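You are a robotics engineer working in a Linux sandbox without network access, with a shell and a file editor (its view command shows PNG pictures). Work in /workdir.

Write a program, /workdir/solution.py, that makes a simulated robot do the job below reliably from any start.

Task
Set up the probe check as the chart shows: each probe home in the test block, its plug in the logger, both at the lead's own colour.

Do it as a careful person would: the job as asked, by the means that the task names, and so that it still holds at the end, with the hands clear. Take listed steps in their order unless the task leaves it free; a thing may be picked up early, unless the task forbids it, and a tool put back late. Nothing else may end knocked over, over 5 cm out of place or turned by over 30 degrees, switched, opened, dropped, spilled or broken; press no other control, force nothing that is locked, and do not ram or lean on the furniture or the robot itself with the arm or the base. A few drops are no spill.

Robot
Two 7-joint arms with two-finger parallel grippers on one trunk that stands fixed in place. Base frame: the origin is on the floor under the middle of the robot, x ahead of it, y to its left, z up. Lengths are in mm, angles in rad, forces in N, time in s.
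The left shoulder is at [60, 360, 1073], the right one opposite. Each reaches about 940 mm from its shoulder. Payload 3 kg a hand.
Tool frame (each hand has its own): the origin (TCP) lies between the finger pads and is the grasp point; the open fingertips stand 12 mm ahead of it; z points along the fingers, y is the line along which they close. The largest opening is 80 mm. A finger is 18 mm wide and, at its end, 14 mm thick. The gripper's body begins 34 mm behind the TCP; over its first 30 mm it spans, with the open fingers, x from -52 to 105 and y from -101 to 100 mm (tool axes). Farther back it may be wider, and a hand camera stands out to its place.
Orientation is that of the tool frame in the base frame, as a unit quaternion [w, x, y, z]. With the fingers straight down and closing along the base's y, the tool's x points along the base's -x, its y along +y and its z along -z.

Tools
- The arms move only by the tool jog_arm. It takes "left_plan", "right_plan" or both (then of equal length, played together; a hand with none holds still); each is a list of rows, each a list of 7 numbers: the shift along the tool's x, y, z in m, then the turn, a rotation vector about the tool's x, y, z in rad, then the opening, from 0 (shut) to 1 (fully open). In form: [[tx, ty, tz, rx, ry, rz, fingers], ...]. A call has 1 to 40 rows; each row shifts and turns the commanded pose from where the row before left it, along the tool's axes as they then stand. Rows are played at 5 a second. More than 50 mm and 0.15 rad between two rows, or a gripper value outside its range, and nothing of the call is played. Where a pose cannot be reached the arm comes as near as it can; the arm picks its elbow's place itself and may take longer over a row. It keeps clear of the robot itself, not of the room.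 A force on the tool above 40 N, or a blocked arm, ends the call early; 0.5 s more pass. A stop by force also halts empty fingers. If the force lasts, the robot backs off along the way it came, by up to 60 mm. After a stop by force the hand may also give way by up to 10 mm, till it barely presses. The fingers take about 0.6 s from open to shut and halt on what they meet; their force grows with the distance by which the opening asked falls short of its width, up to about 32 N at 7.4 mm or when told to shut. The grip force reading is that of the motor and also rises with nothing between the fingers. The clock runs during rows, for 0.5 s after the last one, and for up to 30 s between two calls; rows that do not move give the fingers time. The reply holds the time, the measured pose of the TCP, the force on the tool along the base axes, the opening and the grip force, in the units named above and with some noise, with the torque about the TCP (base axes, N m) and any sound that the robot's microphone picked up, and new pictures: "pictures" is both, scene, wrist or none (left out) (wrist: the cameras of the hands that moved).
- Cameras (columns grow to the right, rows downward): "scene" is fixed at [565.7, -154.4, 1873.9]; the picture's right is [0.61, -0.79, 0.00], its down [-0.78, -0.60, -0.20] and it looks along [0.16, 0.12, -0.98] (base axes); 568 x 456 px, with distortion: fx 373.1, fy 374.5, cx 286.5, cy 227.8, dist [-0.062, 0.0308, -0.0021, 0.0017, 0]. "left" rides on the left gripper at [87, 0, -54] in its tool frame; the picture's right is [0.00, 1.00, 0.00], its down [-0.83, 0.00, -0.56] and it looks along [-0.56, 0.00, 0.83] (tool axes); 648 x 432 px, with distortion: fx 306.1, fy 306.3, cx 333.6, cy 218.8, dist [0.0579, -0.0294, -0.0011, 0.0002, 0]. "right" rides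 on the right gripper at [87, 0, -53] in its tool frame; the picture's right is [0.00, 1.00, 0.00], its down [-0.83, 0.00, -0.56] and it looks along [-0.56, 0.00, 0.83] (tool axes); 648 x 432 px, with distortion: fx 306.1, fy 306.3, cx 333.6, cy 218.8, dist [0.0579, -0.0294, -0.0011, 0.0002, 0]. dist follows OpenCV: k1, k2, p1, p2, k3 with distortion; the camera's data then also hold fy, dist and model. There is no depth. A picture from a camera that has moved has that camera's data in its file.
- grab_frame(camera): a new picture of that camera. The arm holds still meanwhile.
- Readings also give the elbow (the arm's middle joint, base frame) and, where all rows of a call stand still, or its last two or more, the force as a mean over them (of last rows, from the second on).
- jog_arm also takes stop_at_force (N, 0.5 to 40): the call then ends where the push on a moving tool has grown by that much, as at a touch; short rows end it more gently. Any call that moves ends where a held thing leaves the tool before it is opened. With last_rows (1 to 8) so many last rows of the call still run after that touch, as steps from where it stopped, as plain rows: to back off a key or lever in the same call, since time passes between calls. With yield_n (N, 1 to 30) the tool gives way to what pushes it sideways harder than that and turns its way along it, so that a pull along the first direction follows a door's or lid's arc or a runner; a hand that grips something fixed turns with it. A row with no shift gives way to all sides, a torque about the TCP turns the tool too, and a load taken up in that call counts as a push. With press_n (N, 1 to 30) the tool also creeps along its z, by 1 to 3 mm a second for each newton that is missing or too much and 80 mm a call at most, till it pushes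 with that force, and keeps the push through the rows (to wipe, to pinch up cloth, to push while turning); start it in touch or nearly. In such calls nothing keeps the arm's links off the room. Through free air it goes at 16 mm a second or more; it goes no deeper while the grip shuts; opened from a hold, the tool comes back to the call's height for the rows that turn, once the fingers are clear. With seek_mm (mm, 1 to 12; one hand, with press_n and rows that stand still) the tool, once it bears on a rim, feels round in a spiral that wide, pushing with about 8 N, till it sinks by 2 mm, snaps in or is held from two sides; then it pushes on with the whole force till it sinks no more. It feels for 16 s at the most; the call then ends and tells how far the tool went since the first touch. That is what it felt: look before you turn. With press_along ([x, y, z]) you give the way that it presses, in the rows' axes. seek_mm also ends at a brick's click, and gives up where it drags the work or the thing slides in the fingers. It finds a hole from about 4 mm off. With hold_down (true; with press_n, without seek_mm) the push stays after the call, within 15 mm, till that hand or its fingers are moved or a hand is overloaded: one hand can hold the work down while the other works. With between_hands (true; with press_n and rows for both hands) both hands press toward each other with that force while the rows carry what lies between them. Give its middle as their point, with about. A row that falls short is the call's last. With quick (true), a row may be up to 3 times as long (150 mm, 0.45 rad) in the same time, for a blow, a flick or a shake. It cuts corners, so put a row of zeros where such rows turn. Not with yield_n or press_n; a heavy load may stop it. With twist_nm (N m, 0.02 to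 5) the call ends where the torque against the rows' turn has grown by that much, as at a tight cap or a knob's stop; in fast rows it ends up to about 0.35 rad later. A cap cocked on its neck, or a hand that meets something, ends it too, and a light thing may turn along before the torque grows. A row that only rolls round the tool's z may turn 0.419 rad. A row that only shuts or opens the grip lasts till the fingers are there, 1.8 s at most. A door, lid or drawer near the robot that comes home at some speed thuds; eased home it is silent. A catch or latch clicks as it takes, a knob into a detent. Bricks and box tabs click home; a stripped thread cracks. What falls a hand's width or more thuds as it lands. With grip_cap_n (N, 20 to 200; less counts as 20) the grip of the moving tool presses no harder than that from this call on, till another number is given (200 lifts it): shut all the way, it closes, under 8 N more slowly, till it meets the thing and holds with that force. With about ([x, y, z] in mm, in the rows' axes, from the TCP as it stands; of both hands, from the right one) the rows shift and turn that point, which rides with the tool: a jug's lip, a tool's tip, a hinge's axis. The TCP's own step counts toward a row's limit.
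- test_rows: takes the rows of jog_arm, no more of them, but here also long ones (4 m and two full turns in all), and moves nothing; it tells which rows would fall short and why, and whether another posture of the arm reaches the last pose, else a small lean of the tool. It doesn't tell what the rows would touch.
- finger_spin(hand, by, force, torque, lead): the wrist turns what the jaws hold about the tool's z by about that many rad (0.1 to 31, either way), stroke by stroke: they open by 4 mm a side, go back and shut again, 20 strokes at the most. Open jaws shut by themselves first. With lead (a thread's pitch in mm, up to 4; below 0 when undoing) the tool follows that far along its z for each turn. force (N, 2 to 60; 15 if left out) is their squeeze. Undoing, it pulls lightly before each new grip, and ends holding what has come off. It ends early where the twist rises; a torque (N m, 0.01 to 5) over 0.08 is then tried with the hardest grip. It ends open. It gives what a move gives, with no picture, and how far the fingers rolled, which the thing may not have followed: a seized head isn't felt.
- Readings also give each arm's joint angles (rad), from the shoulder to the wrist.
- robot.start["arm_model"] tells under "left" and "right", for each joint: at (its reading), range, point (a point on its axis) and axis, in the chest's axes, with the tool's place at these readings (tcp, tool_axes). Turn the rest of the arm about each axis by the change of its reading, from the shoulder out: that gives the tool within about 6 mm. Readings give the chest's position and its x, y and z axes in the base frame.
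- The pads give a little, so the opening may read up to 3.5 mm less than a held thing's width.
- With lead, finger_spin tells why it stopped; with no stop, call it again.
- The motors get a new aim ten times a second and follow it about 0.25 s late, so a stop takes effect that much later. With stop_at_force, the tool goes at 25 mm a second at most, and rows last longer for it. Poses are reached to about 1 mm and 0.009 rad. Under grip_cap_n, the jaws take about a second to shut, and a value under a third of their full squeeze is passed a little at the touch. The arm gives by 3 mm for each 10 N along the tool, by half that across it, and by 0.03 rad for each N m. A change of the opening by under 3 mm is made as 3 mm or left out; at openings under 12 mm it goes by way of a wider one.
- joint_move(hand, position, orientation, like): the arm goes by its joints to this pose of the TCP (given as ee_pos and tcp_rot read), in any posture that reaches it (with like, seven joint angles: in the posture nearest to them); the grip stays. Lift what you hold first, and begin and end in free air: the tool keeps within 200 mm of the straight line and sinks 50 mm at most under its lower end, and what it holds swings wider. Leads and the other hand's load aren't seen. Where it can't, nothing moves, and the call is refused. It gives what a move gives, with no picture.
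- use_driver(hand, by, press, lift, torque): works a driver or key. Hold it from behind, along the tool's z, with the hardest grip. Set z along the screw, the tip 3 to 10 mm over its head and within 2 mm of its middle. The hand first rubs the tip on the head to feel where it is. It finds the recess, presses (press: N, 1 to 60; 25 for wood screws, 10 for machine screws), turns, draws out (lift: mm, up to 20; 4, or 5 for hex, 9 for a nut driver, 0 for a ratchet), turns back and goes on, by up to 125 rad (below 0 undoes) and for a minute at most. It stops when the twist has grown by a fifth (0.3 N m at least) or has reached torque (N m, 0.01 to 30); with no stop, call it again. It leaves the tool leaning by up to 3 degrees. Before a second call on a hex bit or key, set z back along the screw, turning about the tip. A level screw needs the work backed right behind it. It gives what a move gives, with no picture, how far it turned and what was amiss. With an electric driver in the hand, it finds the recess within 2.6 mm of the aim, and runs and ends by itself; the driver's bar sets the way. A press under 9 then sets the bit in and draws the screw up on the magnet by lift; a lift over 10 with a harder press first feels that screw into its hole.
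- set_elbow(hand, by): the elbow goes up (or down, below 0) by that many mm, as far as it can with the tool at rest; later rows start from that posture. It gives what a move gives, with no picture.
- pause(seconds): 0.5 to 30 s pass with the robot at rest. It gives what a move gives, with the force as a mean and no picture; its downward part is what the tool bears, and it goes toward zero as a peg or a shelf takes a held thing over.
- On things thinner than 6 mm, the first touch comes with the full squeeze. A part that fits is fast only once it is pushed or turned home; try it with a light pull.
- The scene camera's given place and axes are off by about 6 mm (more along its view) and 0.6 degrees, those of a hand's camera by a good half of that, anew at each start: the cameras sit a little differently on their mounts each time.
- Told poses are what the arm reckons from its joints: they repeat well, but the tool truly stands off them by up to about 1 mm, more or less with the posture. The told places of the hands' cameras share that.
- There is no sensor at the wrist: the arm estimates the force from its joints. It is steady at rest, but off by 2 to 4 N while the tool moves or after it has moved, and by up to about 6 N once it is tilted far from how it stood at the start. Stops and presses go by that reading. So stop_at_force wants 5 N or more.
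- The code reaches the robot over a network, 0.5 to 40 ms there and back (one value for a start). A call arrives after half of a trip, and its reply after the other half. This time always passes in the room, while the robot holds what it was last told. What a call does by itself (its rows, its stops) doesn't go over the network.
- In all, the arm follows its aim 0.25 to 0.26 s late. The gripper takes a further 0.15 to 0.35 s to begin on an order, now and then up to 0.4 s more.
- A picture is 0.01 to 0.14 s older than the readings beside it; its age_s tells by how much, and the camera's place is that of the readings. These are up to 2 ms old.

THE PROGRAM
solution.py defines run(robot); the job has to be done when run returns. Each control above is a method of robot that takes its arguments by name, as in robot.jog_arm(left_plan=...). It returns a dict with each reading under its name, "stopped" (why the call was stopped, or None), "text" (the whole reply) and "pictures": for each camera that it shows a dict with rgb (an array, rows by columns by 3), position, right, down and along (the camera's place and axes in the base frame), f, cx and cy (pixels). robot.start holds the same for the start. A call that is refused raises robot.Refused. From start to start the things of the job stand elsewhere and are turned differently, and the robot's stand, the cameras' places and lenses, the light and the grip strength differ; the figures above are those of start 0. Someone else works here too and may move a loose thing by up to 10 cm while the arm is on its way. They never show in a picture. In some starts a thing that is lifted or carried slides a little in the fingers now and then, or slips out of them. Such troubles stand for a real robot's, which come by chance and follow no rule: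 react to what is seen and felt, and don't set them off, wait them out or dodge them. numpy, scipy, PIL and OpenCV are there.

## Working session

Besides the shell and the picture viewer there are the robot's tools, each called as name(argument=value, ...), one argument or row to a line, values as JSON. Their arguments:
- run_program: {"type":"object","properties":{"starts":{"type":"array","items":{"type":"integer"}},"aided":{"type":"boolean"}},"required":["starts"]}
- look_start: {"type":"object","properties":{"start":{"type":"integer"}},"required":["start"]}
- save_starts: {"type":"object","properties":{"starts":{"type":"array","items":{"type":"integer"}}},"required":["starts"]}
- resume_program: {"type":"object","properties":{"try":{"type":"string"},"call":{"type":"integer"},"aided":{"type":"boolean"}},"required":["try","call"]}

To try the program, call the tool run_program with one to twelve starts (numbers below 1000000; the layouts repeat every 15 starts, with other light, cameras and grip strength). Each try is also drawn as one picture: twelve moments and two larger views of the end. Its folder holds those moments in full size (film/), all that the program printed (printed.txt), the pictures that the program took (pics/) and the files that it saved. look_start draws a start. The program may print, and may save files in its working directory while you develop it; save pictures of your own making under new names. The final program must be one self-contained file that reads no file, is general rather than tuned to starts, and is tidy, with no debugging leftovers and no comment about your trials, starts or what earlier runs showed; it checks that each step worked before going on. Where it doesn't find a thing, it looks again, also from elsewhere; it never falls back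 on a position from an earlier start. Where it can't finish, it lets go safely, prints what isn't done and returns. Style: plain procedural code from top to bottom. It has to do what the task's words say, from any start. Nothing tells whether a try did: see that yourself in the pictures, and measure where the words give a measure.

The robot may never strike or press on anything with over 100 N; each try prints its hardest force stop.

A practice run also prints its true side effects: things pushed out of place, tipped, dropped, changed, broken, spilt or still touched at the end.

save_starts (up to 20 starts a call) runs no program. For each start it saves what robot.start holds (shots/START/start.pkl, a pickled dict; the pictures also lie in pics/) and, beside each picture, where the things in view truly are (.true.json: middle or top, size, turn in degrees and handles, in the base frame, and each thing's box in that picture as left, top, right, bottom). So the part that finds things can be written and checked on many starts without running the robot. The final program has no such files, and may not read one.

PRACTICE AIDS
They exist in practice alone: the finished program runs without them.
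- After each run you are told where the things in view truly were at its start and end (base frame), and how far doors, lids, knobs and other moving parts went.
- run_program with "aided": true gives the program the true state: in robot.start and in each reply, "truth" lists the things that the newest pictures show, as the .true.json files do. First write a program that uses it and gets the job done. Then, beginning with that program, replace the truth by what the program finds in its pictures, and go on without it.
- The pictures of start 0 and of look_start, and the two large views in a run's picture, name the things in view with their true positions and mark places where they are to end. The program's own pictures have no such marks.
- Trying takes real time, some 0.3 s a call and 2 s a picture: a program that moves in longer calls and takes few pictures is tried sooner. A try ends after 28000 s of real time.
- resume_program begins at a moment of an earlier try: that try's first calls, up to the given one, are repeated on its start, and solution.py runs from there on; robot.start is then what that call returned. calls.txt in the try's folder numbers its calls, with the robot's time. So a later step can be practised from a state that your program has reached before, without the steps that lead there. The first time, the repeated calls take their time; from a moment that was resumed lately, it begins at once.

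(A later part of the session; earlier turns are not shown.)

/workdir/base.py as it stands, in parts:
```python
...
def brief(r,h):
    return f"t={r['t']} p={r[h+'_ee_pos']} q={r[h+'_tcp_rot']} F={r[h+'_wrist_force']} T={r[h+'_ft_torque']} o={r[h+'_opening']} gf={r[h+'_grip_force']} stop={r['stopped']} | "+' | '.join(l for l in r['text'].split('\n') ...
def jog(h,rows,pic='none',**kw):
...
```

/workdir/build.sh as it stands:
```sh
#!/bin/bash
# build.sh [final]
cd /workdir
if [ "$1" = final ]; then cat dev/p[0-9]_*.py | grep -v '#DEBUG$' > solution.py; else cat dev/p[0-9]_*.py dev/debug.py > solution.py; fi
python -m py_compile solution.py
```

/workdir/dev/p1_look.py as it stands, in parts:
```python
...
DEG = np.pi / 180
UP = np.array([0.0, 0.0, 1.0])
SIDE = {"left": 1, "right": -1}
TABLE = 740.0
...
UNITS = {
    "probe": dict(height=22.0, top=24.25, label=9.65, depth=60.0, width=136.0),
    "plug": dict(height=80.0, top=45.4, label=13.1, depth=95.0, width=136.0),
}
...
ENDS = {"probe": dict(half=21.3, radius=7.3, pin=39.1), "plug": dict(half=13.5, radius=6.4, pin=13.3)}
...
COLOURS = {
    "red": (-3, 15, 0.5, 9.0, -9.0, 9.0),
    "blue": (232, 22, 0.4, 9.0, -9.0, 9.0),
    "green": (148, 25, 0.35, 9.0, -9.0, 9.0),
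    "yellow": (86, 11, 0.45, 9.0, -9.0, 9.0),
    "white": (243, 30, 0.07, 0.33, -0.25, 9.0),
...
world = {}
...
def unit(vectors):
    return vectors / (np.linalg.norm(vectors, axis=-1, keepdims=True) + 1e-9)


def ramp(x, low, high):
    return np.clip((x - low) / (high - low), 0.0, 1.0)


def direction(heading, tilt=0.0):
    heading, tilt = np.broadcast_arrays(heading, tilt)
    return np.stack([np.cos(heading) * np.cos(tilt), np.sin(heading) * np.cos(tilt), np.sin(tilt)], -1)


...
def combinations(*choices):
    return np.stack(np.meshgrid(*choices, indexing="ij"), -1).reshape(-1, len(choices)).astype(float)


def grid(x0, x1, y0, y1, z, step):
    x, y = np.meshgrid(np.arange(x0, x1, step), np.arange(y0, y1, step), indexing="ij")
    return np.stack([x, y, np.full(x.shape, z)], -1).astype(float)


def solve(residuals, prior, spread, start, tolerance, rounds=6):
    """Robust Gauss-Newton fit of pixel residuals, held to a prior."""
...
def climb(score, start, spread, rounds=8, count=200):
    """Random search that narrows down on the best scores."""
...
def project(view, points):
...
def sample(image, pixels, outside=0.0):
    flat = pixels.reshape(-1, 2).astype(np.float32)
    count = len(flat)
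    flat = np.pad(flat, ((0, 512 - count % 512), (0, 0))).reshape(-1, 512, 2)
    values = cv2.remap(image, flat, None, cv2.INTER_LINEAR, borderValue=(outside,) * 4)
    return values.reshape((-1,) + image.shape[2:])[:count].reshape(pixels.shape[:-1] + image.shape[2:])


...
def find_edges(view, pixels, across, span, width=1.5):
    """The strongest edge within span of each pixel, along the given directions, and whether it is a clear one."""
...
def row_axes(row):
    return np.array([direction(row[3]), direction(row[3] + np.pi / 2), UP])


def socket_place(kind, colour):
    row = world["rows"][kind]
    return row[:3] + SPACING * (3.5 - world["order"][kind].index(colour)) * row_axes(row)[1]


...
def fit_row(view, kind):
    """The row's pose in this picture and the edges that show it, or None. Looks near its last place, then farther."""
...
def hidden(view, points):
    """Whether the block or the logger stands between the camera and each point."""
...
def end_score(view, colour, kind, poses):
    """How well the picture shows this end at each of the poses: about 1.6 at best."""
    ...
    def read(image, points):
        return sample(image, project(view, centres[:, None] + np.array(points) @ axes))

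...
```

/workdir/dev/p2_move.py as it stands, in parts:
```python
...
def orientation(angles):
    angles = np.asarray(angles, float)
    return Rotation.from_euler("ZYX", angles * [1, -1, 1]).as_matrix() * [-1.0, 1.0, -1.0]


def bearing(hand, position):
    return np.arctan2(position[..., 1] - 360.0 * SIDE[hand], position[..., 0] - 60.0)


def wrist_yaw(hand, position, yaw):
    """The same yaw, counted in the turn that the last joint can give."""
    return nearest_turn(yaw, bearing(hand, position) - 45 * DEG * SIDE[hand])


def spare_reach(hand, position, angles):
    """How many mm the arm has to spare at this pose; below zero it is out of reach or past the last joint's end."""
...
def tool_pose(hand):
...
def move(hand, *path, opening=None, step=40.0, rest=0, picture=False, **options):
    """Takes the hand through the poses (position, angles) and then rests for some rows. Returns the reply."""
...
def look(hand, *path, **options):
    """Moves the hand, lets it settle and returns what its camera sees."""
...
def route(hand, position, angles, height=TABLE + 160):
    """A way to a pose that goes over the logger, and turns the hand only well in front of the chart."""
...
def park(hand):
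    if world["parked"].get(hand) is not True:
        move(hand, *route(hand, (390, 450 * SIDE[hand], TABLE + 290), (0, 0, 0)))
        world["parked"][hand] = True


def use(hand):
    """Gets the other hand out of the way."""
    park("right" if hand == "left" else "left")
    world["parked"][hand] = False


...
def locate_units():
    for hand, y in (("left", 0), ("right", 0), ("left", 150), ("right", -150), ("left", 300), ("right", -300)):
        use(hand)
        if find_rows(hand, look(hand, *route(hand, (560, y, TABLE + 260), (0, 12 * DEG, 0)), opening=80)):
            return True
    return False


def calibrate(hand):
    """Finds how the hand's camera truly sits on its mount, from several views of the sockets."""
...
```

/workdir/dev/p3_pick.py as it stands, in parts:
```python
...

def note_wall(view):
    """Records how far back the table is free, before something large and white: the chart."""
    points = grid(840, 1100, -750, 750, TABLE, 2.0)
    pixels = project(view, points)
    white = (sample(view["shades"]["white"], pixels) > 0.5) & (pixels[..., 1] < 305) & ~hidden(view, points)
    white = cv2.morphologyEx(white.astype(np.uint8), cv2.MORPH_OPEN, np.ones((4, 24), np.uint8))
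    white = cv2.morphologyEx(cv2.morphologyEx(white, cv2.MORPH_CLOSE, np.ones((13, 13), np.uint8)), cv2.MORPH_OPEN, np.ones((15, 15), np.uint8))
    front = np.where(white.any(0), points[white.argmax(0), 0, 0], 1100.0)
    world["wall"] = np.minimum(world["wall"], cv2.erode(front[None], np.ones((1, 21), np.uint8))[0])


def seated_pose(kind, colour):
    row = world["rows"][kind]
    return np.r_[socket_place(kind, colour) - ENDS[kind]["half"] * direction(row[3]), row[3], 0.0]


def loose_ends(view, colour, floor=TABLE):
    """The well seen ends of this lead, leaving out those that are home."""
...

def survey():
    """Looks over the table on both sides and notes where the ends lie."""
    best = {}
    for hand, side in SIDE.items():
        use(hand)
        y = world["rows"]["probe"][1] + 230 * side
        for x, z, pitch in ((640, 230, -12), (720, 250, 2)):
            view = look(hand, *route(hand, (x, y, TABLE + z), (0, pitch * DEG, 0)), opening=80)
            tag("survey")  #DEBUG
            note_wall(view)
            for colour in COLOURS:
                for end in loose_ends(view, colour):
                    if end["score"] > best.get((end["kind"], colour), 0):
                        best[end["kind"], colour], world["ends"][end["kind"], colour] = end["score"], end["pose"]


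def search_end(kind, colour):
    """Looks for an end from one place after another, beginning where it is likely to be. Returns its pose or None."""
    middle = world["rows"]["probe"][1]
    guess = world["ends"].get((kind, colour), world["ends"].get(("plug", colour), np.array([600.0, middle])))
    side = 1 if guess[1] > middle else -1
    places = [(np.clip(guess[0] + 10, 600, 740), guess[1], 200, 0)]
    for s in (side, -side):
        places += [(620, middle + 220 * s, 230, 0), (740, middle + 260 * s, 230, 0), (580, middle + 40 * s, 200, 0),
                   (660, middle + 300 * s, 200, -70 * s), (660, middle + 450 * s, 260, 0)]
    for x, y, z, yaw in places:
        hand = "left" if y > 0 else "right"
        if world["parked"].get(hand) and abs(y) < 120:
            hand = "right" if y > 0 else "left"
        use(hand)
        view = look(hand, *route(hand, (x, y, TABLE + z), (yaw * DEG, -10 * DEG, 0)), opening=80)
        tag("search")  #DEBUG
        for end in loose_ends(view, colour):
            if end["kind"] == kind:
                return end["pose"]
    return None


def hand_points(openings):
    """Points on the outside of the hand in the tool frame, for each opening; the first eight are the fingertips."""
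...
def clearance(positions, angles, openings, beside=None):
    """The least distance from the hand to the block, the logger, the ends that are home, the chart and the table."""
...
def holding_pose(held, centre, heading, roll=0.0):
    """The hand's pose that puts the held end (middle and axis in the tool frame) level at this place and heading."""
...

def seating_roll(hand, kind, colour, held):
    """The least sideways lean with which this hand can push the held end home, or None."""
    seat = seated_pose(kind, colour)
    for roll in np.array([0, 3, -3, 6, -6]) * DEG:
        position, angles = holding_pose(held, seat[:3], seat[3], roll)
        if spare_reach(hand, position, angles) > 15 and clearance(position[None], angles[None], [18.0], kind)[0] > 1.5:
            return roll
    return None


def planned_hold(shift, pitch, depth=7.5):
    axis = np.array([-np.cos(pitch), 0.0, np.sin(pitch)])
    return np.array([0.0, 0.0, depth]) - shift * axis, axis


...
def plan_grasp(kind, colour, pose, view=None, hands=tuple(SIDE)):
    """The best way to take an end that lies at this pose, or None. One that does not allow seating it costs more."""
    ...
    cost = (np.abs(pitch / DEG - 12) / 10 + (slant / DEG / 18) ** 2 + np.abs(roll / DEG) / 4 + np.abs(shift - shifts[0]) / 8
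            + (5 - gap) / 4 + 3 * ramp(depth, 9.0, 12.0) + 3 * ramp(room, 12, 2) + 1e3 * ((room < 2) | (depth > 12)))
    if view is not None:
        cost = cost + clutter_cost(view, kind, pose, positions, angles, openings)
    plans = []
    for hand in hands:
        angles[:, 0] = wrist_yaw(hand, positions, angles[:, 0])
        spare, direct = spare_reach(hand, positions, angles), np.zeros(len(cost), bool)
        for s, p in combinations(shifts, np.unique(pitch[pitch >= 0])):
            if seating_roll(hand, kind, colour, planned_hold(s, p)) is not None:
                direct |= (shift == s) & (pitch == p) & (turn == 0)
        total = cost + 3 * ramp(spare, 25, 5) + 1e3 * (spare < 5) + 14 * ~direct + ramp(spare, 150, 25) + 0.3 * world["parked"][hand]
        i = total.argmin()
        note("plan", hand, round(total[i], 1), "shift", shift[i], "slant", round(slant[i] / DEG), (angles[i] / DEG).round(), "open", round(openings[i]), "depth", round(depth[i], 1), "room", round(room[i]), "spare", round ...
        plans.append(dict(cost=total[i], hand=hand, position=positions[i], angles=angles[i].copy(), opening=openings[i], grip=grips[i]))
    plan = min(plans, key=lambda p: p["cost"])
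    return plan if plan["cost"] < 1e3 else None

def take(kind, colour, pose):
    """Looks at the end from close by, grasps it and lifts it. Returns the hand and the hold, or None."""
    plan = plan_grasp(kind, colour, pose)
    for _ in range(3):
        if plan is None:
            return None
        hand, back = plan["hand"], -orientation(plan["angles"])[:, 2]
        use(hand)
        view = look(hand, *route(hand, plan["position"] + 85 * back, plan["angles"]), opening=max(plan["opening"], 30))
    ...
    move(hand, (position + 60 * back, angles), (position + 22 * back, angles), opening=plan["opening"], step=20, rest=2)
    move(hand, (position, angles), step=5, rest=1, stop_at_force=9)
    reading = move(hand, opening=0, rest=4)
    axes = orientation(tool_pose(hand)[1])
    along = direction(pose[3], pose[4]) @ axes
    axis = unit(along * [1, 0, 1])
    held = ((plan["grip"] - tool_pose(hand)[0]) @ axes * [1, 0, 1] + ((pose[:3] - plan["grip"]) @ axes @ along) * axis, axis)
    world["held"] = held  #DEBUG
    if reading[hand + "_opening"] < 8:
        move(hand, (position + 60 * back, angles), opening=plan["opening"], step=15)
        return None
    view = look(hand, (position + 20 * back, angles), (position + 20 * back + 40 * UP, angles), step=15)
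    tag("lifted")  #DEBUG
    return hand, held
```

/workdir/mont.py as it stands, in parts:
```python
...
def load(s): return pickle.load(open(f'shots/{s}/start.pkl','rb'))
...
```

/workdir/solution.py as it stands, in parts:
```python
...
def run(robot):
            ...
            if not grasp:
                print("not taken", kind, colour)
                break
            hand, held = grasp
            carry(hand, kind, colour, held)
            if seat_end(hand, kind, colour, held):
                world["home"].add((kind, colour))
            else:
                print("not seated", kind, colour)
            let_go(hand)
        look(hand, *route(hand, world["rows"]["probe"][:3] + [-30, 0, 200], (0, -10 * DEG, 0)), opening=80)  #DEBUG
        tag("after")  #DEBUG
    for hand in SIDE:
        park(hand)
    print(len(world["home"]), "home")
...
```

```bash
cd /workdir && mkdir -p dev/old && cp dev/p*.py dev/old/ && cat >> dev/p1_look.py <<'EOF'


def end_outline(kind):
    """Marks on an end's outline as the holding hand sees it: station, radius, angle, whether lengthwise, and part."""
    half, rim, pin = ENDS[kind]["half"], ENDS[kind]["radius"] + 0.28, ENDS[kind]["pin"]
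    marks = [(-half, 4.0, a, 0, 0) for a in np.linspace(-95, 95, 13)]
    marks += [(-half - 10.3 * t, 4.0 - 1.33 * t, a, 1, 0) for t in (0.25, 0.45, 0.65, 0.85) for a in (-108, 108)]
    marks += [(1.05 - half, rim, s * a, 0, 1) for a in np.linspace(85, 140, 8) for s in (-1, 1)]
    marks += [(-half - 10.3, 1.75, a, 0, 1) for a in (-30, -10, 10, 30)]
    marks += [(half - (2.6 if kind == "probe" else 0.4), rim, a, 0, 2) for a in np.linspace(-50, 50, 13)]
    if kind == "probe":
        marks += [(half + pin - d, 1.9, a, 1, 2) for d in (3, 6, 9, 12) for a in (-88, 88)]
        marks += [(half + pin, 1.5, a, 0, 2) for a in (-25, 0, 25)]
    return np.array(marks) * [1, 1, DEG, 1, 1]


def outline_pixels(view, marks, poses):
    """Where the marks show for each pose, and the outward direction across the outline there."""
    centres, along = poses[:, None, :3], direction(poses[:, 3], poses[:, 4])[:, None]
    side = unit(np.cross(along, view["position"] - centres))
    station, radius, angle, lengthwise = (marks[:, i, None] for i in range(4))
    out = np.cos(angle) * np.cross(side, along) + np.sin(angle) * side
    points = centres + station * along + radius * out
    tangents = np.where(lengthwise, along + 0.13 * out * (station < 0), np.cross(along, out))
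    pixels = project(view, points)
    across = unit(project(view, points + 0.2 * tangents) - pixels)[..., ::-1] * [1, -1]
    return pixels, across * np.sign(np.sum((project(view, points + 0.2 * out) - pixels) * across, -1))[..., None]


def outline_score(view, marks, poses, gap=1.5):
    pixels, across = outline_pixels(view, marks, poses)
    step = sample(view["soft"], pixels + gap * across) - sample(view["soft"], pixels - gap * across)
    step = np.where(marks[:, 4] == 0, np.maximum(step.max(-1), 0), np.linalg.norm(step, axis=-1))
    return (step / (step + 1.0)).mean(1)


def fit_held(view, kind, guess):
    """The pose of an end between the fingers, found near the guess or farther off, and the share of its outline seen."""
    marks, half = end_outline(kind), ENDS[kind]["half"]
    rear = guess[:3] - half * direction(guess[3], guess[4])
    sight = unit(rear - view["position"])
    side = unit(np.cross(direction(guess[3], guess[4]), sight))

    def poses(x):
        angles = guess[3:] + x[:, 3:]
        return np.c_[rear + x[:, :3] @ [side, np.cross(side, sight), sight] + half * direction(*angles.T), angles]

    def misfit(x):
        return np.sum((outline_pixels(view, marks, poses(x[None]))[0][0] - found) * across, 1) * clear

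    back, fits = marks[marks[:, 4] < 2], []
    trials = combinations([-0.7, 0, 0.7], np.arange(-12, 12.1, 0.4), np.arange(-9, 9.1, 3), [0], np.array([-22, -10, 0, 10]) * DEG)
    far = trials[np.argmax(outline_score(view, back, poses(trials), 2.0))]
    far, _ = climb(lambda x: outline_score(view, back, poses(x)), far, [0.3, 0.3, 2.0, 0, 0.1], 6)
    for start, tilts in ((np.zeros(5), np.arange(-2.4, 2.5, 0.3)), (far, np.arange(-8.1, 8.2, 0.3))):
        trials = start + combinations([-0.3, 0, 0.3], [-0.3, 0, 0.3], [0], np.arange(-2, 2.1, 0.5) * DEG, tilts * DEG)
        x = trials[np.argmax(outline_score(view, marks, poses(trials)))]
        for span in (2.2, 1.8):
            pixels, across = (v[0] for v in outline_pixels(view, marks, poses(x[None])))
            found, clear = find_edges(dict(soft=view["rgb"] / 10), pixels, across, span)
            x = solve(lambda x: 4 * misfit(x), np.zeros(5), [1, 5, 4, 0.03, 0.15], x, 2.0, 4)
        fits.append((poses(x[None])[0], np.mean(clear & (np.abs(misfit(x)) < 0.6))))
    return fits[int(fits[1][1] > fits[0][1] + 0.05)]
EOF
python - <<'EOF'
import re
p='/workdir/dev/p3_pick.py'
s=open(p).read()
old=s[s.index('def survey():'):s.index('def search_end')]
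new='''def survey(hand, own=None):
    """Looks over the table on this hand's side. Notes where ends lie, and where anything but the own lead does."""
    best, y = {}, world["rows"]["probe"][1] + 240 * SIDE[hand]
    use(hand)
    for x, z, pitch in ((640, 230, -12), (720, 250, 2))[:1 if own else 2]:
        view = look(hand, *route(hand, (x, y, TABLE + z), (0, pitch * DEG, 0)), opening=80)
        tag("survey")  #DEBUG
        note_wall(view)
        pixels = project(view, PLAN)
        free = cv2.dilate(view["shades"][own], np.ones((5, 5), np.uint8)) if own else 0.0
        taken = 1.0 - sample(np.maximum(view["bare"], free), pixels, np.nan)
        world["clutter"] = np.where(np.isfinite(taken) & (pixels[..., 1] < 300) & ~hidden(view, PLAN), taken, world["clutter"])
        for colour in COLOURS:
            for end in loose_ends(view, colour):
                if end["score"] > best.get((end["kind"], colour), 0):
                    best[end["kind"], colour], world["ends"][end["kind"], colour] = end["score"], end["pose"]


'''
s=s.replace(old,new)
s=s.replace('''def note_wall(view):''','''PLAN = grid(440, 900, -520, 520, TABLE + 3, 2.0)


def note_wall(view):''')
old=s[s.index('def seating_roll'):s.index('def planned_hold')]
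new='''def seating_hand(kind, colour):
    """The hand on the socket's side pushes the end home; the other one steadies the block or the logger."""
    return "left" if world["order"][kind].index(colour) < 4 else "right"


def seating_roll(hand, kind, colour, held):
    """The least sideways lean with which this hand can push the held end home, or None."""
    seat = seated_pose(kind, colour)
    if hand != seating_hand(kind, colour) or held[1][0] > 0 or not 0 < held[0][2] < 11.8:
        return None
    for roll in np.array([0, 3, -3, 6, -6]) * DEG:
        position, angles = holding_pose(held, seat[:3], seat[3], roll)
        if spare_reach(hand, position, angles) > 15 and clearance(position[None], angles[None], [18.0], kind)[0] > 1.5:
            return roll if angles[1] > 3 * DEG else None
    return None


'''
s=s.replace(old,new)
s=s.replace("np.unique(pitch[pitch >= 0])","np.unique(pitch[pitch > 0])")
old=s[s.index('def take('):]
new='''def held_pose(hand, held):
    position, angles = tool_pose(hand)
    centre, along = position + orientation(angles) @ held[0], orientation(angles) @ held[1]
    return np.r_[centre, np.arctan2(along[1], along[0]), np.arcsin(along[2])]


def holds(hand):
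    return world["grip"][hand] == 0 and 9.0 < world["reading"][hand + "_opening"] < 19.0


def check_hold(hand, kind, held, view):
    """The hold as the hand's own camera shows it, or None if the end is not seen there."""
    pose, share = fit_held(view, kind, held_pose(hand, held))
    position, angles = tool_pose(hand)
    seen = (pose[:3] - position) @ orientation(angles), direction(pose[3], pose[4]) @ orientation(angles)
    note("hold", seen[0], "yaw", round(seen[1][1] / DEG, 2), "pitch", round(np.arcsin(seen[1][2]) / DEG, 2), "share", round(share, 2))  #DEBUG
    world["held"] = seen  #DEBUG
    return seen if share > 0.6 and holds(hand) else None


def take(kind, colour, pose):
    """Looks at the end from close by, grasps it and lifts it. Returns the hand and the hold, or None."""
    plan = plan_grasp(kind, colour, pose)
    for _ in range(3):
        if plan is None:
            return None
        hand, back = plan["hand"], -orientation(plan["angles"])[:, 2]
        use(hand)
        view = look(hand, *route(hand, plan["position"] + 85 * back, plan["angles"]), opening=max(plan["opening"], 30))
        tag("hover")  #DEBUG
        ends = [end for end in loose_ends(view, colour) if end["kind"] == kind]
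        if not ends:
            return None
        pose, _ = climb(lambda poses: end_score(view, colour, kind, poses), ends[0]["pose"], [1, 1, 0, 0.04, 0])
        world["ends"][kind, colour] = pose
        note("hover", pose, ends[0]["score"])  #DEBUG
        before, plan = plan, plan_grasp(kind, colour, pose, view)
        if plan and plan["hand"] == hand and np.linalg.norm(plan["grip"] - before["grip"]) < 25 and abs(plan["angles"][0] - before["angles"][0]) < 50 * DEG:
            break
    else:
        return None
    position, angles, back = plan["position"], plan["angles"], -orientation(plan["angles"])[:, 2]
    move(hand, (position + 60 * back, angles), (position + 22 * back, angles), opening=plan["opening"], step=20, rest=2)
    move(hand, (position, angles), step=5, rest=1, stop_at_force=9)
    move(hand, opening=0, rest=4)
    axes = orientation(tool_pose(hand)[1])
    along = direction(pose[3], pose[4]) @ axes
    axis = unit(along * [1, 0, 1])
    held = ((plan["grip"] - tool_pose(hand)[0]) @ axes * [1, 0, 1] + ((pose[:3] - plan["grip"]) @ axes @ along) * axis, axis)
    world["held"] = held  #DEBUG
    if holds(hand):
        view = look(hand, (position + 20 * back, angles), (position + 20 * back + 40 * UP, angles), step=15)
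        tag("lifted")  #DEBUG
        if holds(hand):
            return hand, (check_hold(hand, kind, held, view) if axis[0] < 0 else None) or held
    move(hand, opening=plan["opening"], rest=3)
    move(hand, (position + 60 * back, angles), step=15)
    return None
'''
s=s.replace(old,new)
open(p,'w').write(s)
EOF
cat > dev/p4_seat.py <<'EOF'


# ---------------------------------------------------------------- laying a lead out

def free_spot(colour, hand=None):
    """A clear place for the plug on its socket's side of the table, within the cord's reach, and within the hand's."""
    side, row, seat = SIDE[seating_hand("probe", colour)], world["rows"]["probe"], seated_pose("probe", colour)
    taken = world["clutter"].astype(np.float32)
    thick = cv2.morphologyEx(taken, cv2.MORPH_OPEN, np.ones((4, 4), np.uint8))
    cost = 30 * cv2.GaussianBlur(taken + 2 * thick, (0, 0), 12)
    x, out, away = PLAN[..., 0], side * (PLAN[..., 1] - row[1]), np.linalg.norm(PLAN - seat[:3] + [30, 0, 0], axis=2)
    cost += 4 * ramp(out, 250, 170) + 8 * ramp(away, 230, 310) + 2 * ramp(away, 190, 120) + np.abs(x - row[0] + 20) / 150
    cost += 4 * ramp(x, row[0], row[0] + 80) * ramp(out, 270, 200) + 100 * ((out < 0) | (away > 310) | (x < 545))
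    if hand:
        cost += 100 * (spare_reach(hand, PLAN + 12 * UP, np.array([0.0, 12 * DEG, 0.0])) < 20)
    spot = PLAN[np.unravel_index(cost.argmin(), cost.shape)]
    note("spot", spot, cost.min().round(1))  #DEBUG
    return np.r_[spot[:2], TABLE + ENDS["plug"]["radius"], 30 * DEG * side, 0.0]


def hanging(hand, point, height):
    """A pose of the hand from which the lead hangs down over this point."""
    yaw = bearing(hand, np.asarray(point))
    return np.r_[point[:2] + 40 * direction(yaw)[:2], TABLE + height], np.array([yaw, 55 * DEG, 0.0])


def lay_out(hand, colour):
    """Hoists the lead by its probe and lays it down again with the plug on the side to which the loop is to fall."""
    position, angles = tool_pose(hand)
    plug, spot = world["ends"].get(("plug", colour), position), free_spot(colour)
    start, along = np.array([min(plug[0], 790), plug[1]]), direction(spot[3])
    front = seated_pose("probe", colour)[:3] - [90, 0, 0]
    legs = [(20, [([*position[:2], TABLE + 130], angles), ([min(position[0], 760), position[1], TABLE + 220], angles)]),
            (20, [hanging(hand, start, 400), hanging(hand, start, 520)]),
            (16, [hanging(hand, spot[:3] + 20 * along, 520)]),
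            (12, [hanging(hand, spot[:3] + 20 * along, 410), hanging(hand, spot[:3] - 70 * along, 330)]),
            (18, [([*front[:2], TABLE + 150], (0, 12 * DEG, 0))])]
    for step, path in legs:
        move(hand, *path, step=step, rest=2)
        if not holds(hand):
            return False
        if FILM: film(hand)  #DEBUG
    world["ends"]["plug", colour] = spot
    return True


def let_go(hand, room=5.5):
    position, angles = tool_pose(hand)
    move(hand, opening=max(world["reading"][hand + "_opening"] + room, 17), rest=3)
    move(hand, (position - 50 * orientation(angles)[:, 2], angles), step=15)


def put_down(hand, kind, colour, held):
    """Lays the held end where the hand that is to seat it can take it well."""
    pose = seated_pose(kind, colour)
    pose = np.r_[pose[:3] - 55 * direction(pose[3]), pose[3], 0.0] if kind == "probe" else free_spot(colour, hand)
    turned = np.pi * (held[1][0] > 0)
    for turn in np.array([0, 30, -30, 60, -60, 90, -90]) * DEG:
        angles = np.array([wrist_yaw(hand, pose[:3], pose[3] + turn + turned), 12 * DEG, 0.0])
        position = np.r_[(pose[:3] - orientation(angles) @ held[0])[:2], TABLE + 15.5]
        if spare_reach(hand, position, angles) > 5:
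            break
    move(hand, *route(hand, position + 30 * UP, angles, TABLE + 130), step=20)
    move(hand, (position, angles), step=5, rest=1, stop_at_force=8)
    let_go(hand, 10.0)
    world["ends"][kind, colour] = np.r_[pose[:2], TABLE + ENDS[kind]["radius"], pose[3] + turn, 0.0]


# ---------------------------------------------------------------- pushing an end home

def steady(hand, kind, colour):
    """Presses down on the block or the logger with shut fingers, as near to the socket as the other hand allows."""
    side, row = SIDE[hand], world["rows"][kind]
    axes = row_axes(row)
    along = np.clip((socket_place(kind, colour) - row[:3]) @ axes[1] + 145 * side, -124, 124)
    angles = np.array([row[3] - side * np.pi / 2, 28 * DEG, side * 32 * DEG])
    tips = hand_points([0.0])[0, :8] @ orientation(angles).T
    position = row[:3] + [26, along, UNITS[kind]["top"]] @ axes - tips[tips[:, 2].argmin()]
    note("steady", position, clearance((position + 10 * UP)[None], angles[None], [0.0]), spare_reach(hand, position, angles))  #DEBUG
    world["parked"][hand] = False
    move(hand, *route(hand, position + 60 * UP + 25 * side * axes[1], angles), (position + 15 * UP, angles), opening=0, step=30, rest=1)
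    move(hand, (position - 6 * UP, angles), step=3, stop_at_force=7)
    down = (-UP @ orientation(angles)).tolist()
    reading = move(hand, rest=6, press_n=26, press_along=down, hold_down=True)
    return reading[hand + "_wrist_force"][2] > 12


def stand_back(hand):
    position, angles = tool_pose(hand)
    move(hand, (position + 25 * UP, angles), (position + [-20, 40 * SIDE[hand], 80], angles), step=15)


def before_socket(hand, kind, colour, held, depth, rise=0.0):
    """The hand's pose that puts the tip of the held end this deep into its socket."""
    seat, roll = seated_pose(kind, colour), seating_roll(hand, kind, colour, held) or 0.0
    return holding_pose(held, seat[:3] + (depth - ENDS[kind]["pin"]) * direction(seat[3]) + rise * UP, seat[3], roll)


def tip_offset(hand, kind, colour, held):
    """Where the held end's tip is from the mouth of its socket: in, to the left, up."""
    pose = held_pose(hand, held)
    tip = pose[:3] + (ENDS[kind]["half"] + ENDS[kind]["pin"]) * direction(pose[3], pose[4])
    return row_axes(world["rows"][kind]) @ (tip - socket_place(kind, colour))


def sight(hand, kind, held, *path, **options):
    """Moves the held end and sees anew where the sockets are and how it is held. Returns the hold, or None."""
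    view = look(hand, *path, **options)
    fit = fit_row(view, kind)
    note("row", fit and (fit[0] - world["rows"][kind], len(fit[1][0])))  #DEBUG
    if fit:
        world["rows"][kind] = fit[0]
    return check_hold(hand, kind, held, view)


def push(hand, kind, colour, held):
    """Pushes the aligned end into its socket. Returns whether it snapped home."""
    pin, ahead = ENDS[kind]["pin"], direction(world["rows"][kind][3])

    def advance(distance, step, force):
        position, angles = tool_pose(hand)
        return move(hand, (position + distance * ahead, angles), step=step, rest=2, stop_at_force=force)

    reading = advance(5.0 - tip_offset(hand, kind, colour, held)[0], 2, 10)
    if tip_offset(hand, kind, colour, held)[0] < 2.5:
        return False
    reading = advance(pin + 2.0 - tip_offset(hand, kind, colour, held)[0], 3, 26)
    for _ in range(6):
        if "snap" in reading["text"] or -np.dot(reading[hand + "_wrist_force"], ahead) > 29:
            break
        reading = advance(1.4, 2, 26)
    note("pushed", tip_offset(hand, kind, colour, held))  #DEBUG
    return "snap" in reading["text"]


def seat(hand, kind, colour, held):
    """Brings the held end to its socket and pushes it home. Returns whether it snapped in, and the last hold."""
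    other, side = "right" if hand == "left" else "left", SIDE[hand]
    high = before_socket(hand, kind, colour, held, -30, 65)
    lane = socket_place("probe", colour) + [-100, 50 * side * (kind == "plug"), 0]
    path = route(hand, [*lane[:2], high[0][2] + 15], high[1], high[0][2] + 15) if kind == "plug" else route(hand, *high, TABLE + 110)
    held = sight(hand, kind, held, *path, high, step=20) or held
    tag("high")  #DEBUG
    if not holds(hand) or seating_roll(hand, kind, colour, held) is None:
        return False, held
    steady(other, kind, colour)
    snapped, path = False, [before_socket(hand, kind, colour, held, -22, 25), before_socket(hand, kind, colour, held, -20)]
    for attempt in range(3):
        for _ in range(4):
            held = sight(hand, kind, held, *path, before_socket(hand, kind, colour, held, -5), step=8) or held
            tag("near")  #DEBUG
            path, offset = [], tip_offset(hand, kind, colour, held)
            note("offset", offset)  #DEBUG
            if not holds(hand) or np.linalg.norm(offset[1:]) < 0.6:
                break
        if not holds(hand) or seating_roll(hand, kind, colour, held) is None:
            break
        snapped = push(hand, kind, colour, held)
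        look(hand)  #DEBUG
        tag("home" if snapped else "stuck")  #DEBUG
        if snapped:
            let_go(hand)
            break
        move(hand, before_socket(hand, kind, colour, held, -10), step=4)
    stand_back(other)
    return snapped, held


# ---------------------------------------------------------------- the job

def connect(kind, colour):
    """Finds an end, takes it and seats it, trying again where a step fails. Returns whether it is home."""
    laid, fresh = kind == "plug", kind == "probe"
    for _ in range(6):
        pose = world["ends"].get((kind, colour)) if fresh else None
        pose = search_end(kind, colour) if pose is None else pose
        grasp, fresh = pose is not None and take(kind, colour, pose), False
        if not grasp:
            continue
        hand, held = grasp
        if not laid and held[1][0] < 0:
            laid = lay_out(hand, colour)
        if holds(hand) and seating_roll(hand, kind, colour, held) is not None:
            snapped, held = seat(hand, kind, colour, held)
            if snapped:
                return True
        if holds(hand):
            use(hand)
            put_down(hand, kind, colour, held)
            fresh = True
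    return False


def run(robot):
    world.update(robot=robot, reading=robot.start, grip={hand: 1.0 for hand in SIDE}, parked={hand: False for hand in SIDE},
                 fix={hand: np.zeros(6) for hand in SIDE}, table={}, home=set(), ends={}, wall=np.full(750, 1100.0),
                 clutter=np.ones(PLAN.shape[:2]))
    if not resumed():  #DEBUG
        locate_units()
        for hand in SIDE:
            calibrate(hand)
        for hand in SIDE:
            survey(hand)
    for index in (0, 7, 6, 1, 2, 5, 3, 4)[:LIMIT]:
        colour = world["order"]["probe"][index]
        for kind in ENDS:
            if (kind, colour) in world["home"]:
                continue
            world["job"] = (kind, colour)  #DEBUG
            note("=====", kind, colour)  #DEBUG
            if kind == "probe":
                survey(seating_hand(kind, colour), colour)
            if not connect(kind, colour):
                print("not seated", kind, colour)
                break
            world["home"].add((kind, colour))
    hand = "right"  #DEBUG
    use(hand)  #DEBUG
    look(hand, *route(hand, world["rows"]["probe"][:3] + [-30, 0, 200], (0, -10 * DEG, 0)), opening=80)  #DEBUG
    tag("after")  #DEBUG
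    for hand in SIDE:
        park(hand)
    print(len(world["home"]), "home")
EOF
cat > dev/debug.py <<'EOF'
import pickle, os
np.set_printoptions(precision=2, suppress=True, linewidth=250)
LOG = []
OUT = []
STATE = {}
LIMIT = 4
FILM = True
RESUME = None
def resumed():
    if RESUME:
        state = pickle.loads(pickle.load(open(RESUME[0] + "/state.pkl", "rb"))[RESUME[1]])
        world.update(state)
    return bool(RESUME)
def note(*words):
    OUT.append(f"[{world.get('calls', 0)}] " + " ".join(str(w) for w in words))
    if words[0] == "=====":
        STATE[world["calls"]] = pickle.dumps({k: v for k, v in world.items() if k not in ("robot", "reading", "views")})
def trace(hand, reading, path):
    world["calls"] = world.get("calls", 0) + 1
    extra = " | ".join(l for l in reading["text"].split("\n") if not l.startswith(("left_", "right_", "chest", "t:", "left joints", "right joints")))
    p, a = tool_pose(hand)
    err = np.round(p - path[-1][0], 1) if len(path) else ""
    other = "left" if hand == "right" else "right"
    hold = f"H{reading[other + '_wrist_force']}" if np.linalg.norm(reading[other + "_wrist_force"]) > 8 else ""
    note("   ", hand[0], reading["t"], p.round(1), (a / DEG).round(1), "err", err, "F", reading[hand + "_wrist_force"], hold, "o", reading[hand + "_opening"], extra[:260])
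def keep(hand, reading):
    LOG.append(dict(call=world["calls"], hand=hand, pic=reading["pictures"][hand], truth=reading.get("truth"), pose=tool_pose(hand), opening=reading[hand + "_opening"],
                    fix=world["fix"][hand], table=world["table"].get(hand), rows=dict(world.get("rows", {})), order=world.get("order"), job=world.get("job"), held=world.get("held"), home=set(world.get("home", ()))))
def film(hand):
    reading = world["robot"].grab_frame(camera="scene")
    world["calls"] += 1
    LOG.append(dict(call=world["calls"], hand=hand, pic=reading["pictures"]["scene"], truth=reading.get("truth"), job=world.get("job"), tag="film"))
    note("film", [(t["name"], t["centre"]) for t in reading.get("truth", []) if t["name"].startswith(world["job"][1] + " p")])
def tag(name):
    LOG[-1]["tag"] = name
def finish():
    pickle.dump(LOG, open("log.pkl", "wb"))
    pickle.dump(STATE, open("state.pkl", "wb"))
    open("notes.txt", "w").write("\n".join(OUT))
_run = run
def run(robot):
    try:
        _run(robot)
    finally:
        finish()
EOF
./build.sh
```

```text
(no output)
```

run_program(
  starts=[8],
  aided=true,
)

```text
start 8: the program ran to its end; ended at 1112 s after 435 calls; force stops 1, the hardest at 40 N; side effects: none; picture: runs/012_start8/film.png
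truly, at the start (base frame, mm): red lead middle [744.0, 351.0, 743.0]; red probe middle [719.0, 220.0, 747.0], turned -2.0 degrees; red plug middle [758.0, 239.0, 746.0], turned -3.0 degrees; blue lead middle [844.0, -341.0, 743.0]; blue probe middle [843.0, -208.0, 747.0], turned 172.0 degrees; blue plug middle [878.0, -233.0, 746.0], turned -8.0 degrees; green lead middle [616.0, 230.0, 743.0]; green probe middle [573.0, 120.0, 747.0], turned 148.0 degrees; green plug middle [619.0, 115.0, 746.0], turned -32.0 degrees; yellow lead middle [642.0, -316.0, 743.0]; yellow probe middle [640.0, -182.0, 747.0], turned 173.0 degrees; yellow plug middle [675.0, -207.0, 746.0], turned -7.0 degrees; white lead middle [818.0, 362.0, 743.0]; white probe middle [855.0, 234.0, 747.0], turned -155.0 degrees; white plug middle [885.0, 270.0, 746.0], turned 25.0 degrees; brown lead middle [712.0, -388.0, 743.0]
truly, at the end (base frame, mm): red lead middle [629.0, 148.0, 774.0]; red probe middle [703.0, 94.0, 762.0], turned 92.0 degrees; red plug middle [756.0, 124.0, 820.0], turned -90.0 degrees; blue lead middle [627.0, 112.0, 778.0]; blue probe middle [703.0, 62.0, 762.0], turned 93.0 degrees; blue plug middle [757.0, 92.0, 820.0], turned 89.0 degrees; green lead middle [605.0, 257.0, 743.0]; green probe middle [567.0, 128.0, 748.0], turned 155.0 degrees; green plug middle [630.0, 165.0, 747.0], turned -40.0 degrees; yellow lead middle [642.0, -316.0, 743.0]; yellow probe middle [639.0, -182.0, 748.0], turned 173.0 degrees; yellow plug middle [675.0, -207.0, 746.0], turned -7.0 degrees; white lead middle [818.0, 362.0, 743.0]; white probe middle [855.0, 234.0, 747.0], turned -155.0 degrees; white plug middle [885.0, 270.0, 746.0], turned 25.0 degrees; brown lead middle [712.0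, -388.0, 743.0]
8 home
```

```bash
cd /workdir; cut -c1-250 runs/012_start8/notes.txt | sed -n 24,110p
```

```text
[21]     r 66.2 [ 720.  -256.3  990.4] [-0.2  2.1 -0.1] err [ 0.  -0.   0.4] F [-0.3, -1.3, -0.2]  o 80.0 
[21] ===== probe red
[22]     r 70.6 [ 392.2 -451.5 1029.7] [-0.   0.2  0.3] err [ 2.2 -1.5 -0.3] F [-1.9, -1.3, -0.8]  o 80.0 
[23]     l 74.3 [639.  223.8 969.7] [  0.  -11.8   0. ] err [-1.   0.1 -0.3] F [1.2, -0.5, 0.0]  o 80.0 
[23] plan left 0.2 shift 1.0 slant 0 [-92.  12.   0.] open 25 depth 7.5 room 27 spare 130 True
[23] plan right 1018.3 shift 1.0 slant 0 [-92.  12.   0.] open 25 depth 7.5 room 27 spare -120 False
[24]     l 80.1 [719.5 254.5 837.1] [-92.3  11.9  -0.2] err [-0.7 -0.3 -0.7] F [0.8, -1.5, 1.5]  o 29.4 
[24] hover [719.68 233.88 747.3    4.67   0.  ] 1.6619619131088257
[24] plan left 0.2 shift 1.0 slant 0 [-92.  12.   0.] open 25 depth 7.5 room 27 spare 129 True
[24] plan right 1018.3 shift 1.0 slant 0 [-92.  12.   0.] open 25 depth 7.5 room 27 spare -119 False
[25]     l 82.9 [719.9 239.5 776.5] [-92.3  11.9  -0.2] err [0.  0.5 0.4] F [-0.4, 0.7, 0.2]  o 24.6 
[26]     l 84.7 [719.8 233.8 754.6] [-92.3  11.9  -0.2] err [ 0.1 -0.6 -0. ] F [-0.1, -0.9, 2.4]  o 24.6 
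[27]     l 86.4 [719.8 233.9 754.5] [-92.3  11.9  -0.2] err  F [-0.1, -0.8, 2.4]  o 12.5 
[28]     l 88.5 [719.1 238.9 814.4] [-92.8  12.   -0. ] err [-0.8  0.3  0.2] F [0.2, -0.8, -0.4]  o 12.5 
[28] hold [ 2.09 -0.01  7.36] yaw -0.17 pitch 11.74 share 0.85
[28] spot [754. 286. 743.] 1.1
[29]     l 91.7 [719.  239.3 960. ] [-92.8  12.    0.1] err [-0.1  0.4  0. ] F [-0.1, 2.1, -0.8]  o 12.5 
[30] film [('red probe', [718.0, 226.0, 953.0]), ('red plug', [767.0, 238.0, 747.0])]
[31]     l 96.7 [ 797.1  237.7 1259.1] [-9.5 55.2 -0.2] err [-0.3  1.8 -0.9] F [0.9, 1.0, 0.4]  o 12.5 
[32] film [('red probe', [812.0, 235.0, 1263.0]), ('red plug', [765.0, 236.0, 856.0])]
[33]     l 98.4 [ 810.5  291.6 1259.6] [-5.3 55.   0.3] err [-0.7 -0.8 -0.4] F [-1.0, 0.9, 1.3]  o 12.5 
[34] film [('red probe', [825.0, 290.0, 1263.0]), ('red plug', [767.0, 264.0, 858.0])]
[35]     l 103.5 [ 732.9  244.7 1071.2] [-9.4 54.9 -0. ] err [0.1 0.5 1.2] F [2.8, 2.3, 1.1]  o 12.5 
[36] film [('red probe', [748.0, 242.0, 1075.0]), ('red plug', [745.0, 277.0, 750.0])]
[37]     l 107.7 [565.5  94.8 890.4] [-0.2 12.1 -0.4] err [-1.2 -0.5  0.4] F [1.2, 2.1, 0.0]  o 12.5 
[38] film [('red probe', [579.0, 95.0, 883.0]), ('red plug', [732.0, 265.0, 747.0])]
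[39]     l 109.8 [588.6  94.6 833.9] [ 1.2 11.8  0.3] err [0.4 0.6 0.2] F [0.4, 1.7, -0.3]  o 12.5 
[39] row (array([ 1.01, -0.71,  0.76, -0.  ]), 274)
[39] hold [1.92 1.12 6.95] yaw -0.18 pitch 11.0 share 0.89
[39] steady [713.14 -49.85 805.87] [8.93] 171.24299356432778
[40]     r 115.9 [710.3 -48.8 818.5] [ 90.8  28.  -31.7] err [-2.8  1.1 -2.4] F [-2.3, -1.8, -0.9]  o 0.0 
[41]     r 117.8 [711.7 -50.5 805.8] [ 90.7  28.  -31.7] err [-1.4 -0.6  5.9] F [-1.7, -1.6, 0.0]  o 0.0 stopped in row 7 (right hand): the force on the tool changed by as much as was asked; the commanded pose now lies on the row's line, as far along
[42]     r 119.5 [711.7 -50.6 805.5] [ 91.   28.3 -32.2] err  F [-4.8, -6.7, 25.8]  o 0.0 
[43]     l 123.0 [614.6  92.8 769.5] [ 0.8 10.8 -0.2] err [-0.1 -0.1  0.5] F [0.3, -0.2, 0.0] H[-4.9, -6.6, 25.7] o 12.5 
[43] row (array([-0.71,  0.5 ,  0.37,  0.01]), 107)
[43] hold [1.97 1.37 7.09] yaw -0.06 pitch 11.29 share 0.82
[43] offset [-3.74 -0.49 -0.6 ]
[44]     l 125.2 [613.7  92.7 769.5] [ 1.1 11.4  0.3] err [ 0.4 -0.  -0.1] F [1.3, 1.0, 0.4] H[-4.8, -6.6, 25.8] o 12.5 
[44] row (array([-0.34, -0.11,  0.17,  0.  ]), 108)
[44] hold [1.49 1.04 7.17] yaw 0.08 pitch 11.07 share 0.78
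[44] offset [-3.25 -0.16  0.1 ]
[45]     l 129.4 [621.6  93.2 770.1] [ 1.1 11.4  0.3] err [-0.3  0.3  0.6] F [0.2, 1.2, 1.3] H[-4.8, -6.4, 25.9] o 12.5 
[46]     l 132.9 [654.   93.7 768.7] [ 1.  10.9  0.4] err [-4.  -0.4 -1.4] F [-11.3, 1.7, 2.6] H[-4.2, -6.2, 25.4] o 12.5 
[47]     l 134.0 [655.8  93.6 768.7] [ 1.  10.9  0.4] err [ 0.4 -0.1  0. ] F [-9.8, 1.5, 1.7] H[-4.1, -6.2, 25.3] o 12.5 
[48]     l 135.2 [656.9  93.7 768.7] [ 1.  10.9  0.4] err [-0.3  0.1  0. ] F [-10.5, 1.0, 2.9] H[-4.1, -6.3, 25.3] o 12.5 
[49]     l 136.3 [658.   93.6 768.6] [ 1.  10.9  0.4] err [-0.3 -0.1 -0.1] F [-11.1, -0.7, 4.3] H[-4.0, -6.2, 25.3] o 12.5 
[50]     l 137.4 [660.3  93.7 768.4] [ 1.  11.   0.4] err [ 0.9  0.1 -0.2] F [-12.6, 2.0, 3.2] H[-4.1, -6.0, 25.3] o 12.5 heard: snap
[50] pushed [43.32 -0.46 -1.37]
[51]     l 138.5 [660.3  93.7 768.4] [ 1.  11.   0.4] err  F [-12.5, 2.0, 3.0] H[-4.0, -5.9, 25.4] o 12.5 
[52]     l 141.0 [660.5  94.1 768.2] [ 0.9 11.1  0.5] err  F [-0.6, 2.6, -0.6] H[-4.5, -6.3, 25.8] o 18.6 
[53]     l 142.3 [652.5  93.8 817.9] [ 1.5 11.2 -0. ] err [1.8 0.6 0.4] F [1.1, -1.3, -0.5] H[-4.5, -6.0, 25.5] o 18.6 
[54]     r 144.2 [692.9 -89.  870.7] [ 90.9  27.9 -32. ] err [  1.1   1.4 -14.8] F [0.6, 0.6, 0.3]  o 0.0 
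[54] ===== plug red
[55]     r 147.9 [ 389.8 -450.5 1030.7] [0.1 0.3 0.2] err [-0.2 -0.5  0.7] F [-0.9, -0.2, 0.2]  o 0.0 
[56]     l 151.0 [739.6 286.  940.1] [-0.  -9.9 -0.1] err [-0.4  0.   0.1] F [-0.4, 0.8, -0.9]  o 80.0 
[56] plan left 1.9 shift -2.5 slant -15 [17. 12.  0.] open 28 depth 8.4 room 8 spare 150 True
[56] plan right 1018.3 shift -2.5 slant 0 [212.  12.   0.] open 23 depth 8.4 room 14 spare -154 False
[57]     l 154.4 [713.3 248.1 838.2] [16.8 11.8 -0. ] err [-0.2 -0.2  0.4] F [1.7, 2.2, 1.0]  o 30.4 
[57] hover [736.06 257.02 746.4    0.54   0.  ] 1.6191750764846802
[57] plan left 1.8 shift -2.5 slant 15 [46.  6.  0.] open 28 depth 7.5 room 12 spare 126 True
[57] plan right 1018.7 shift -2.5 slant 0 [211.  12.   0.] open 23 depth 8.4 room 15 spare -157 False
[58]     l 157.5 [732.1 254.3 775.9] [46.3  6.4  0.1] err [0.3 0.8 0.1] F [0.2, 1.3, 0.6]  o 27.5 
[59]     l 159.3 [733.3 254.5 753.8] [46.4  6.  -0.3] err [-0.1 -0.7 -0.1] F [0.5, -0.7, 1.3]  o 27.5 
[60]     l 161.0 [733.4 254.5 753.7] [46.4  5.8 -0.1] err  F [1.7, -1.6, 1.5]  o 11.8 
[61]     l 163.1 [732.3 254.  814.5] [46.4  5.8 -0.1] err [0.4 0.4 0.7] F [1.2, 0.3, -1.6]  o 11.8 
[61] hold [-2.3   0.85  9.07] yaw -0.27 pitch 5.21 share 0.96
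[61] spot [758. 282. 743.] 1.1
[62]     l 167.2 [755.2 278.7 785.2] [29.8 12.3  0.1] err [ 0.4 -0.5 -0.3] F [-0.2, -0.6, 0.2]  o 11.8 
[63]     l 169.1 [754.3 279.1 756.3] [29.8 11.8  0.4] err [-0.5 -0.1  0.8] F [1.1, 0.5, 2.0]  o 11.8 
[64]     l 170.6 [754.3 279.5 756. ] [29.8 11.8  0.4] err  F [1.6, 1.1, 0.8]  o 21.8 
[65]     l 171.9 [745.4 274.  804.6] [29.9 11.9  0.3] err [-0.2  0.3 -0.6] F [0.6, 0.1, -0.8]  o 21.8 
[65] plan left 0.2 shift -2.5 slant 0 [30. 12.  0.] open 23 depth 8.4 room 22 spare 127 True
[65] plan right 1018.3 shift -2.5 slant 0 [30. 12.  0.] open 23 depth 8.4 room 22 spare -108 False
[66]     l 175.1 [739.4 271.2 838.5] [30.  11.8 -0.2] err [0.4 0.2 0.7] F [-1.3, -0.3, 0.8]  o 29.8 
[66] hover [756.98 281.15 746.4    0.48   0.  ] 1.5663222074508667
[66] plan left 0.2 shift -2.5 slant 0 [27. 12.  0.] open 23 depth 8.4 room 21 spare 129 True
[66] plan right 1018.3 shift -2.5 slant 0 [27. 12.  0.] open 23 depth 8.4 room 21 spare -107 False
[67]     l 178.6 [749.2 276.6 776.7] [27.2 12.2  0.2] err [ 0.  -0.5  0.6] F [0.0, -0.2, -0.5]  o 23.0 
[68]     l 180.3 [753.1 279.8 754. ] [27.4 12.  -0.2] err [-0.1  0.6 -0.6] F [0.0, 2.4, 1.6]  o 23.0 
[69]     l 182.0 [753.2 279.8 754. ] [27.4 12.  -0.2] err  F [0.6, 2.6, 1.9]  o 11.8 
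[70]     l 184.1 [749.8 277.2 814.3] [27.7 11.9  0. ] err [ 0.3 -0.1  0.1] F [1.2, 2.0, -0.4]  o 11.8 
[70] hold [-1.29  1.25  7.67] yaw 2.11 pitch 8.5 share 0.78
[71]     l 191.0 [705.5 124.7 891.3] [-1.6  8.3  0.2] err [-1.1 -0.  -0.5] F [0.9, 1.8, -0.1]  o 11.8 
[71] row (array([ 1.14, -0.59,  0.48, -0.  ]), 281)
[71] hold [-1.45  1.16  8.78] yaw 0.35 pitch 10.69 share 0.98
[71] steady [799.75 -19.21 885.07] [9.91] 99.41354409827034
[72]     r 197.7 [799.2 -21.7 898. ] [ 90.3  27.8 -32. ] err [-0.6 -2.5 -2.1] F [1.0, -0.4, -1.3]  o 0.0 
```

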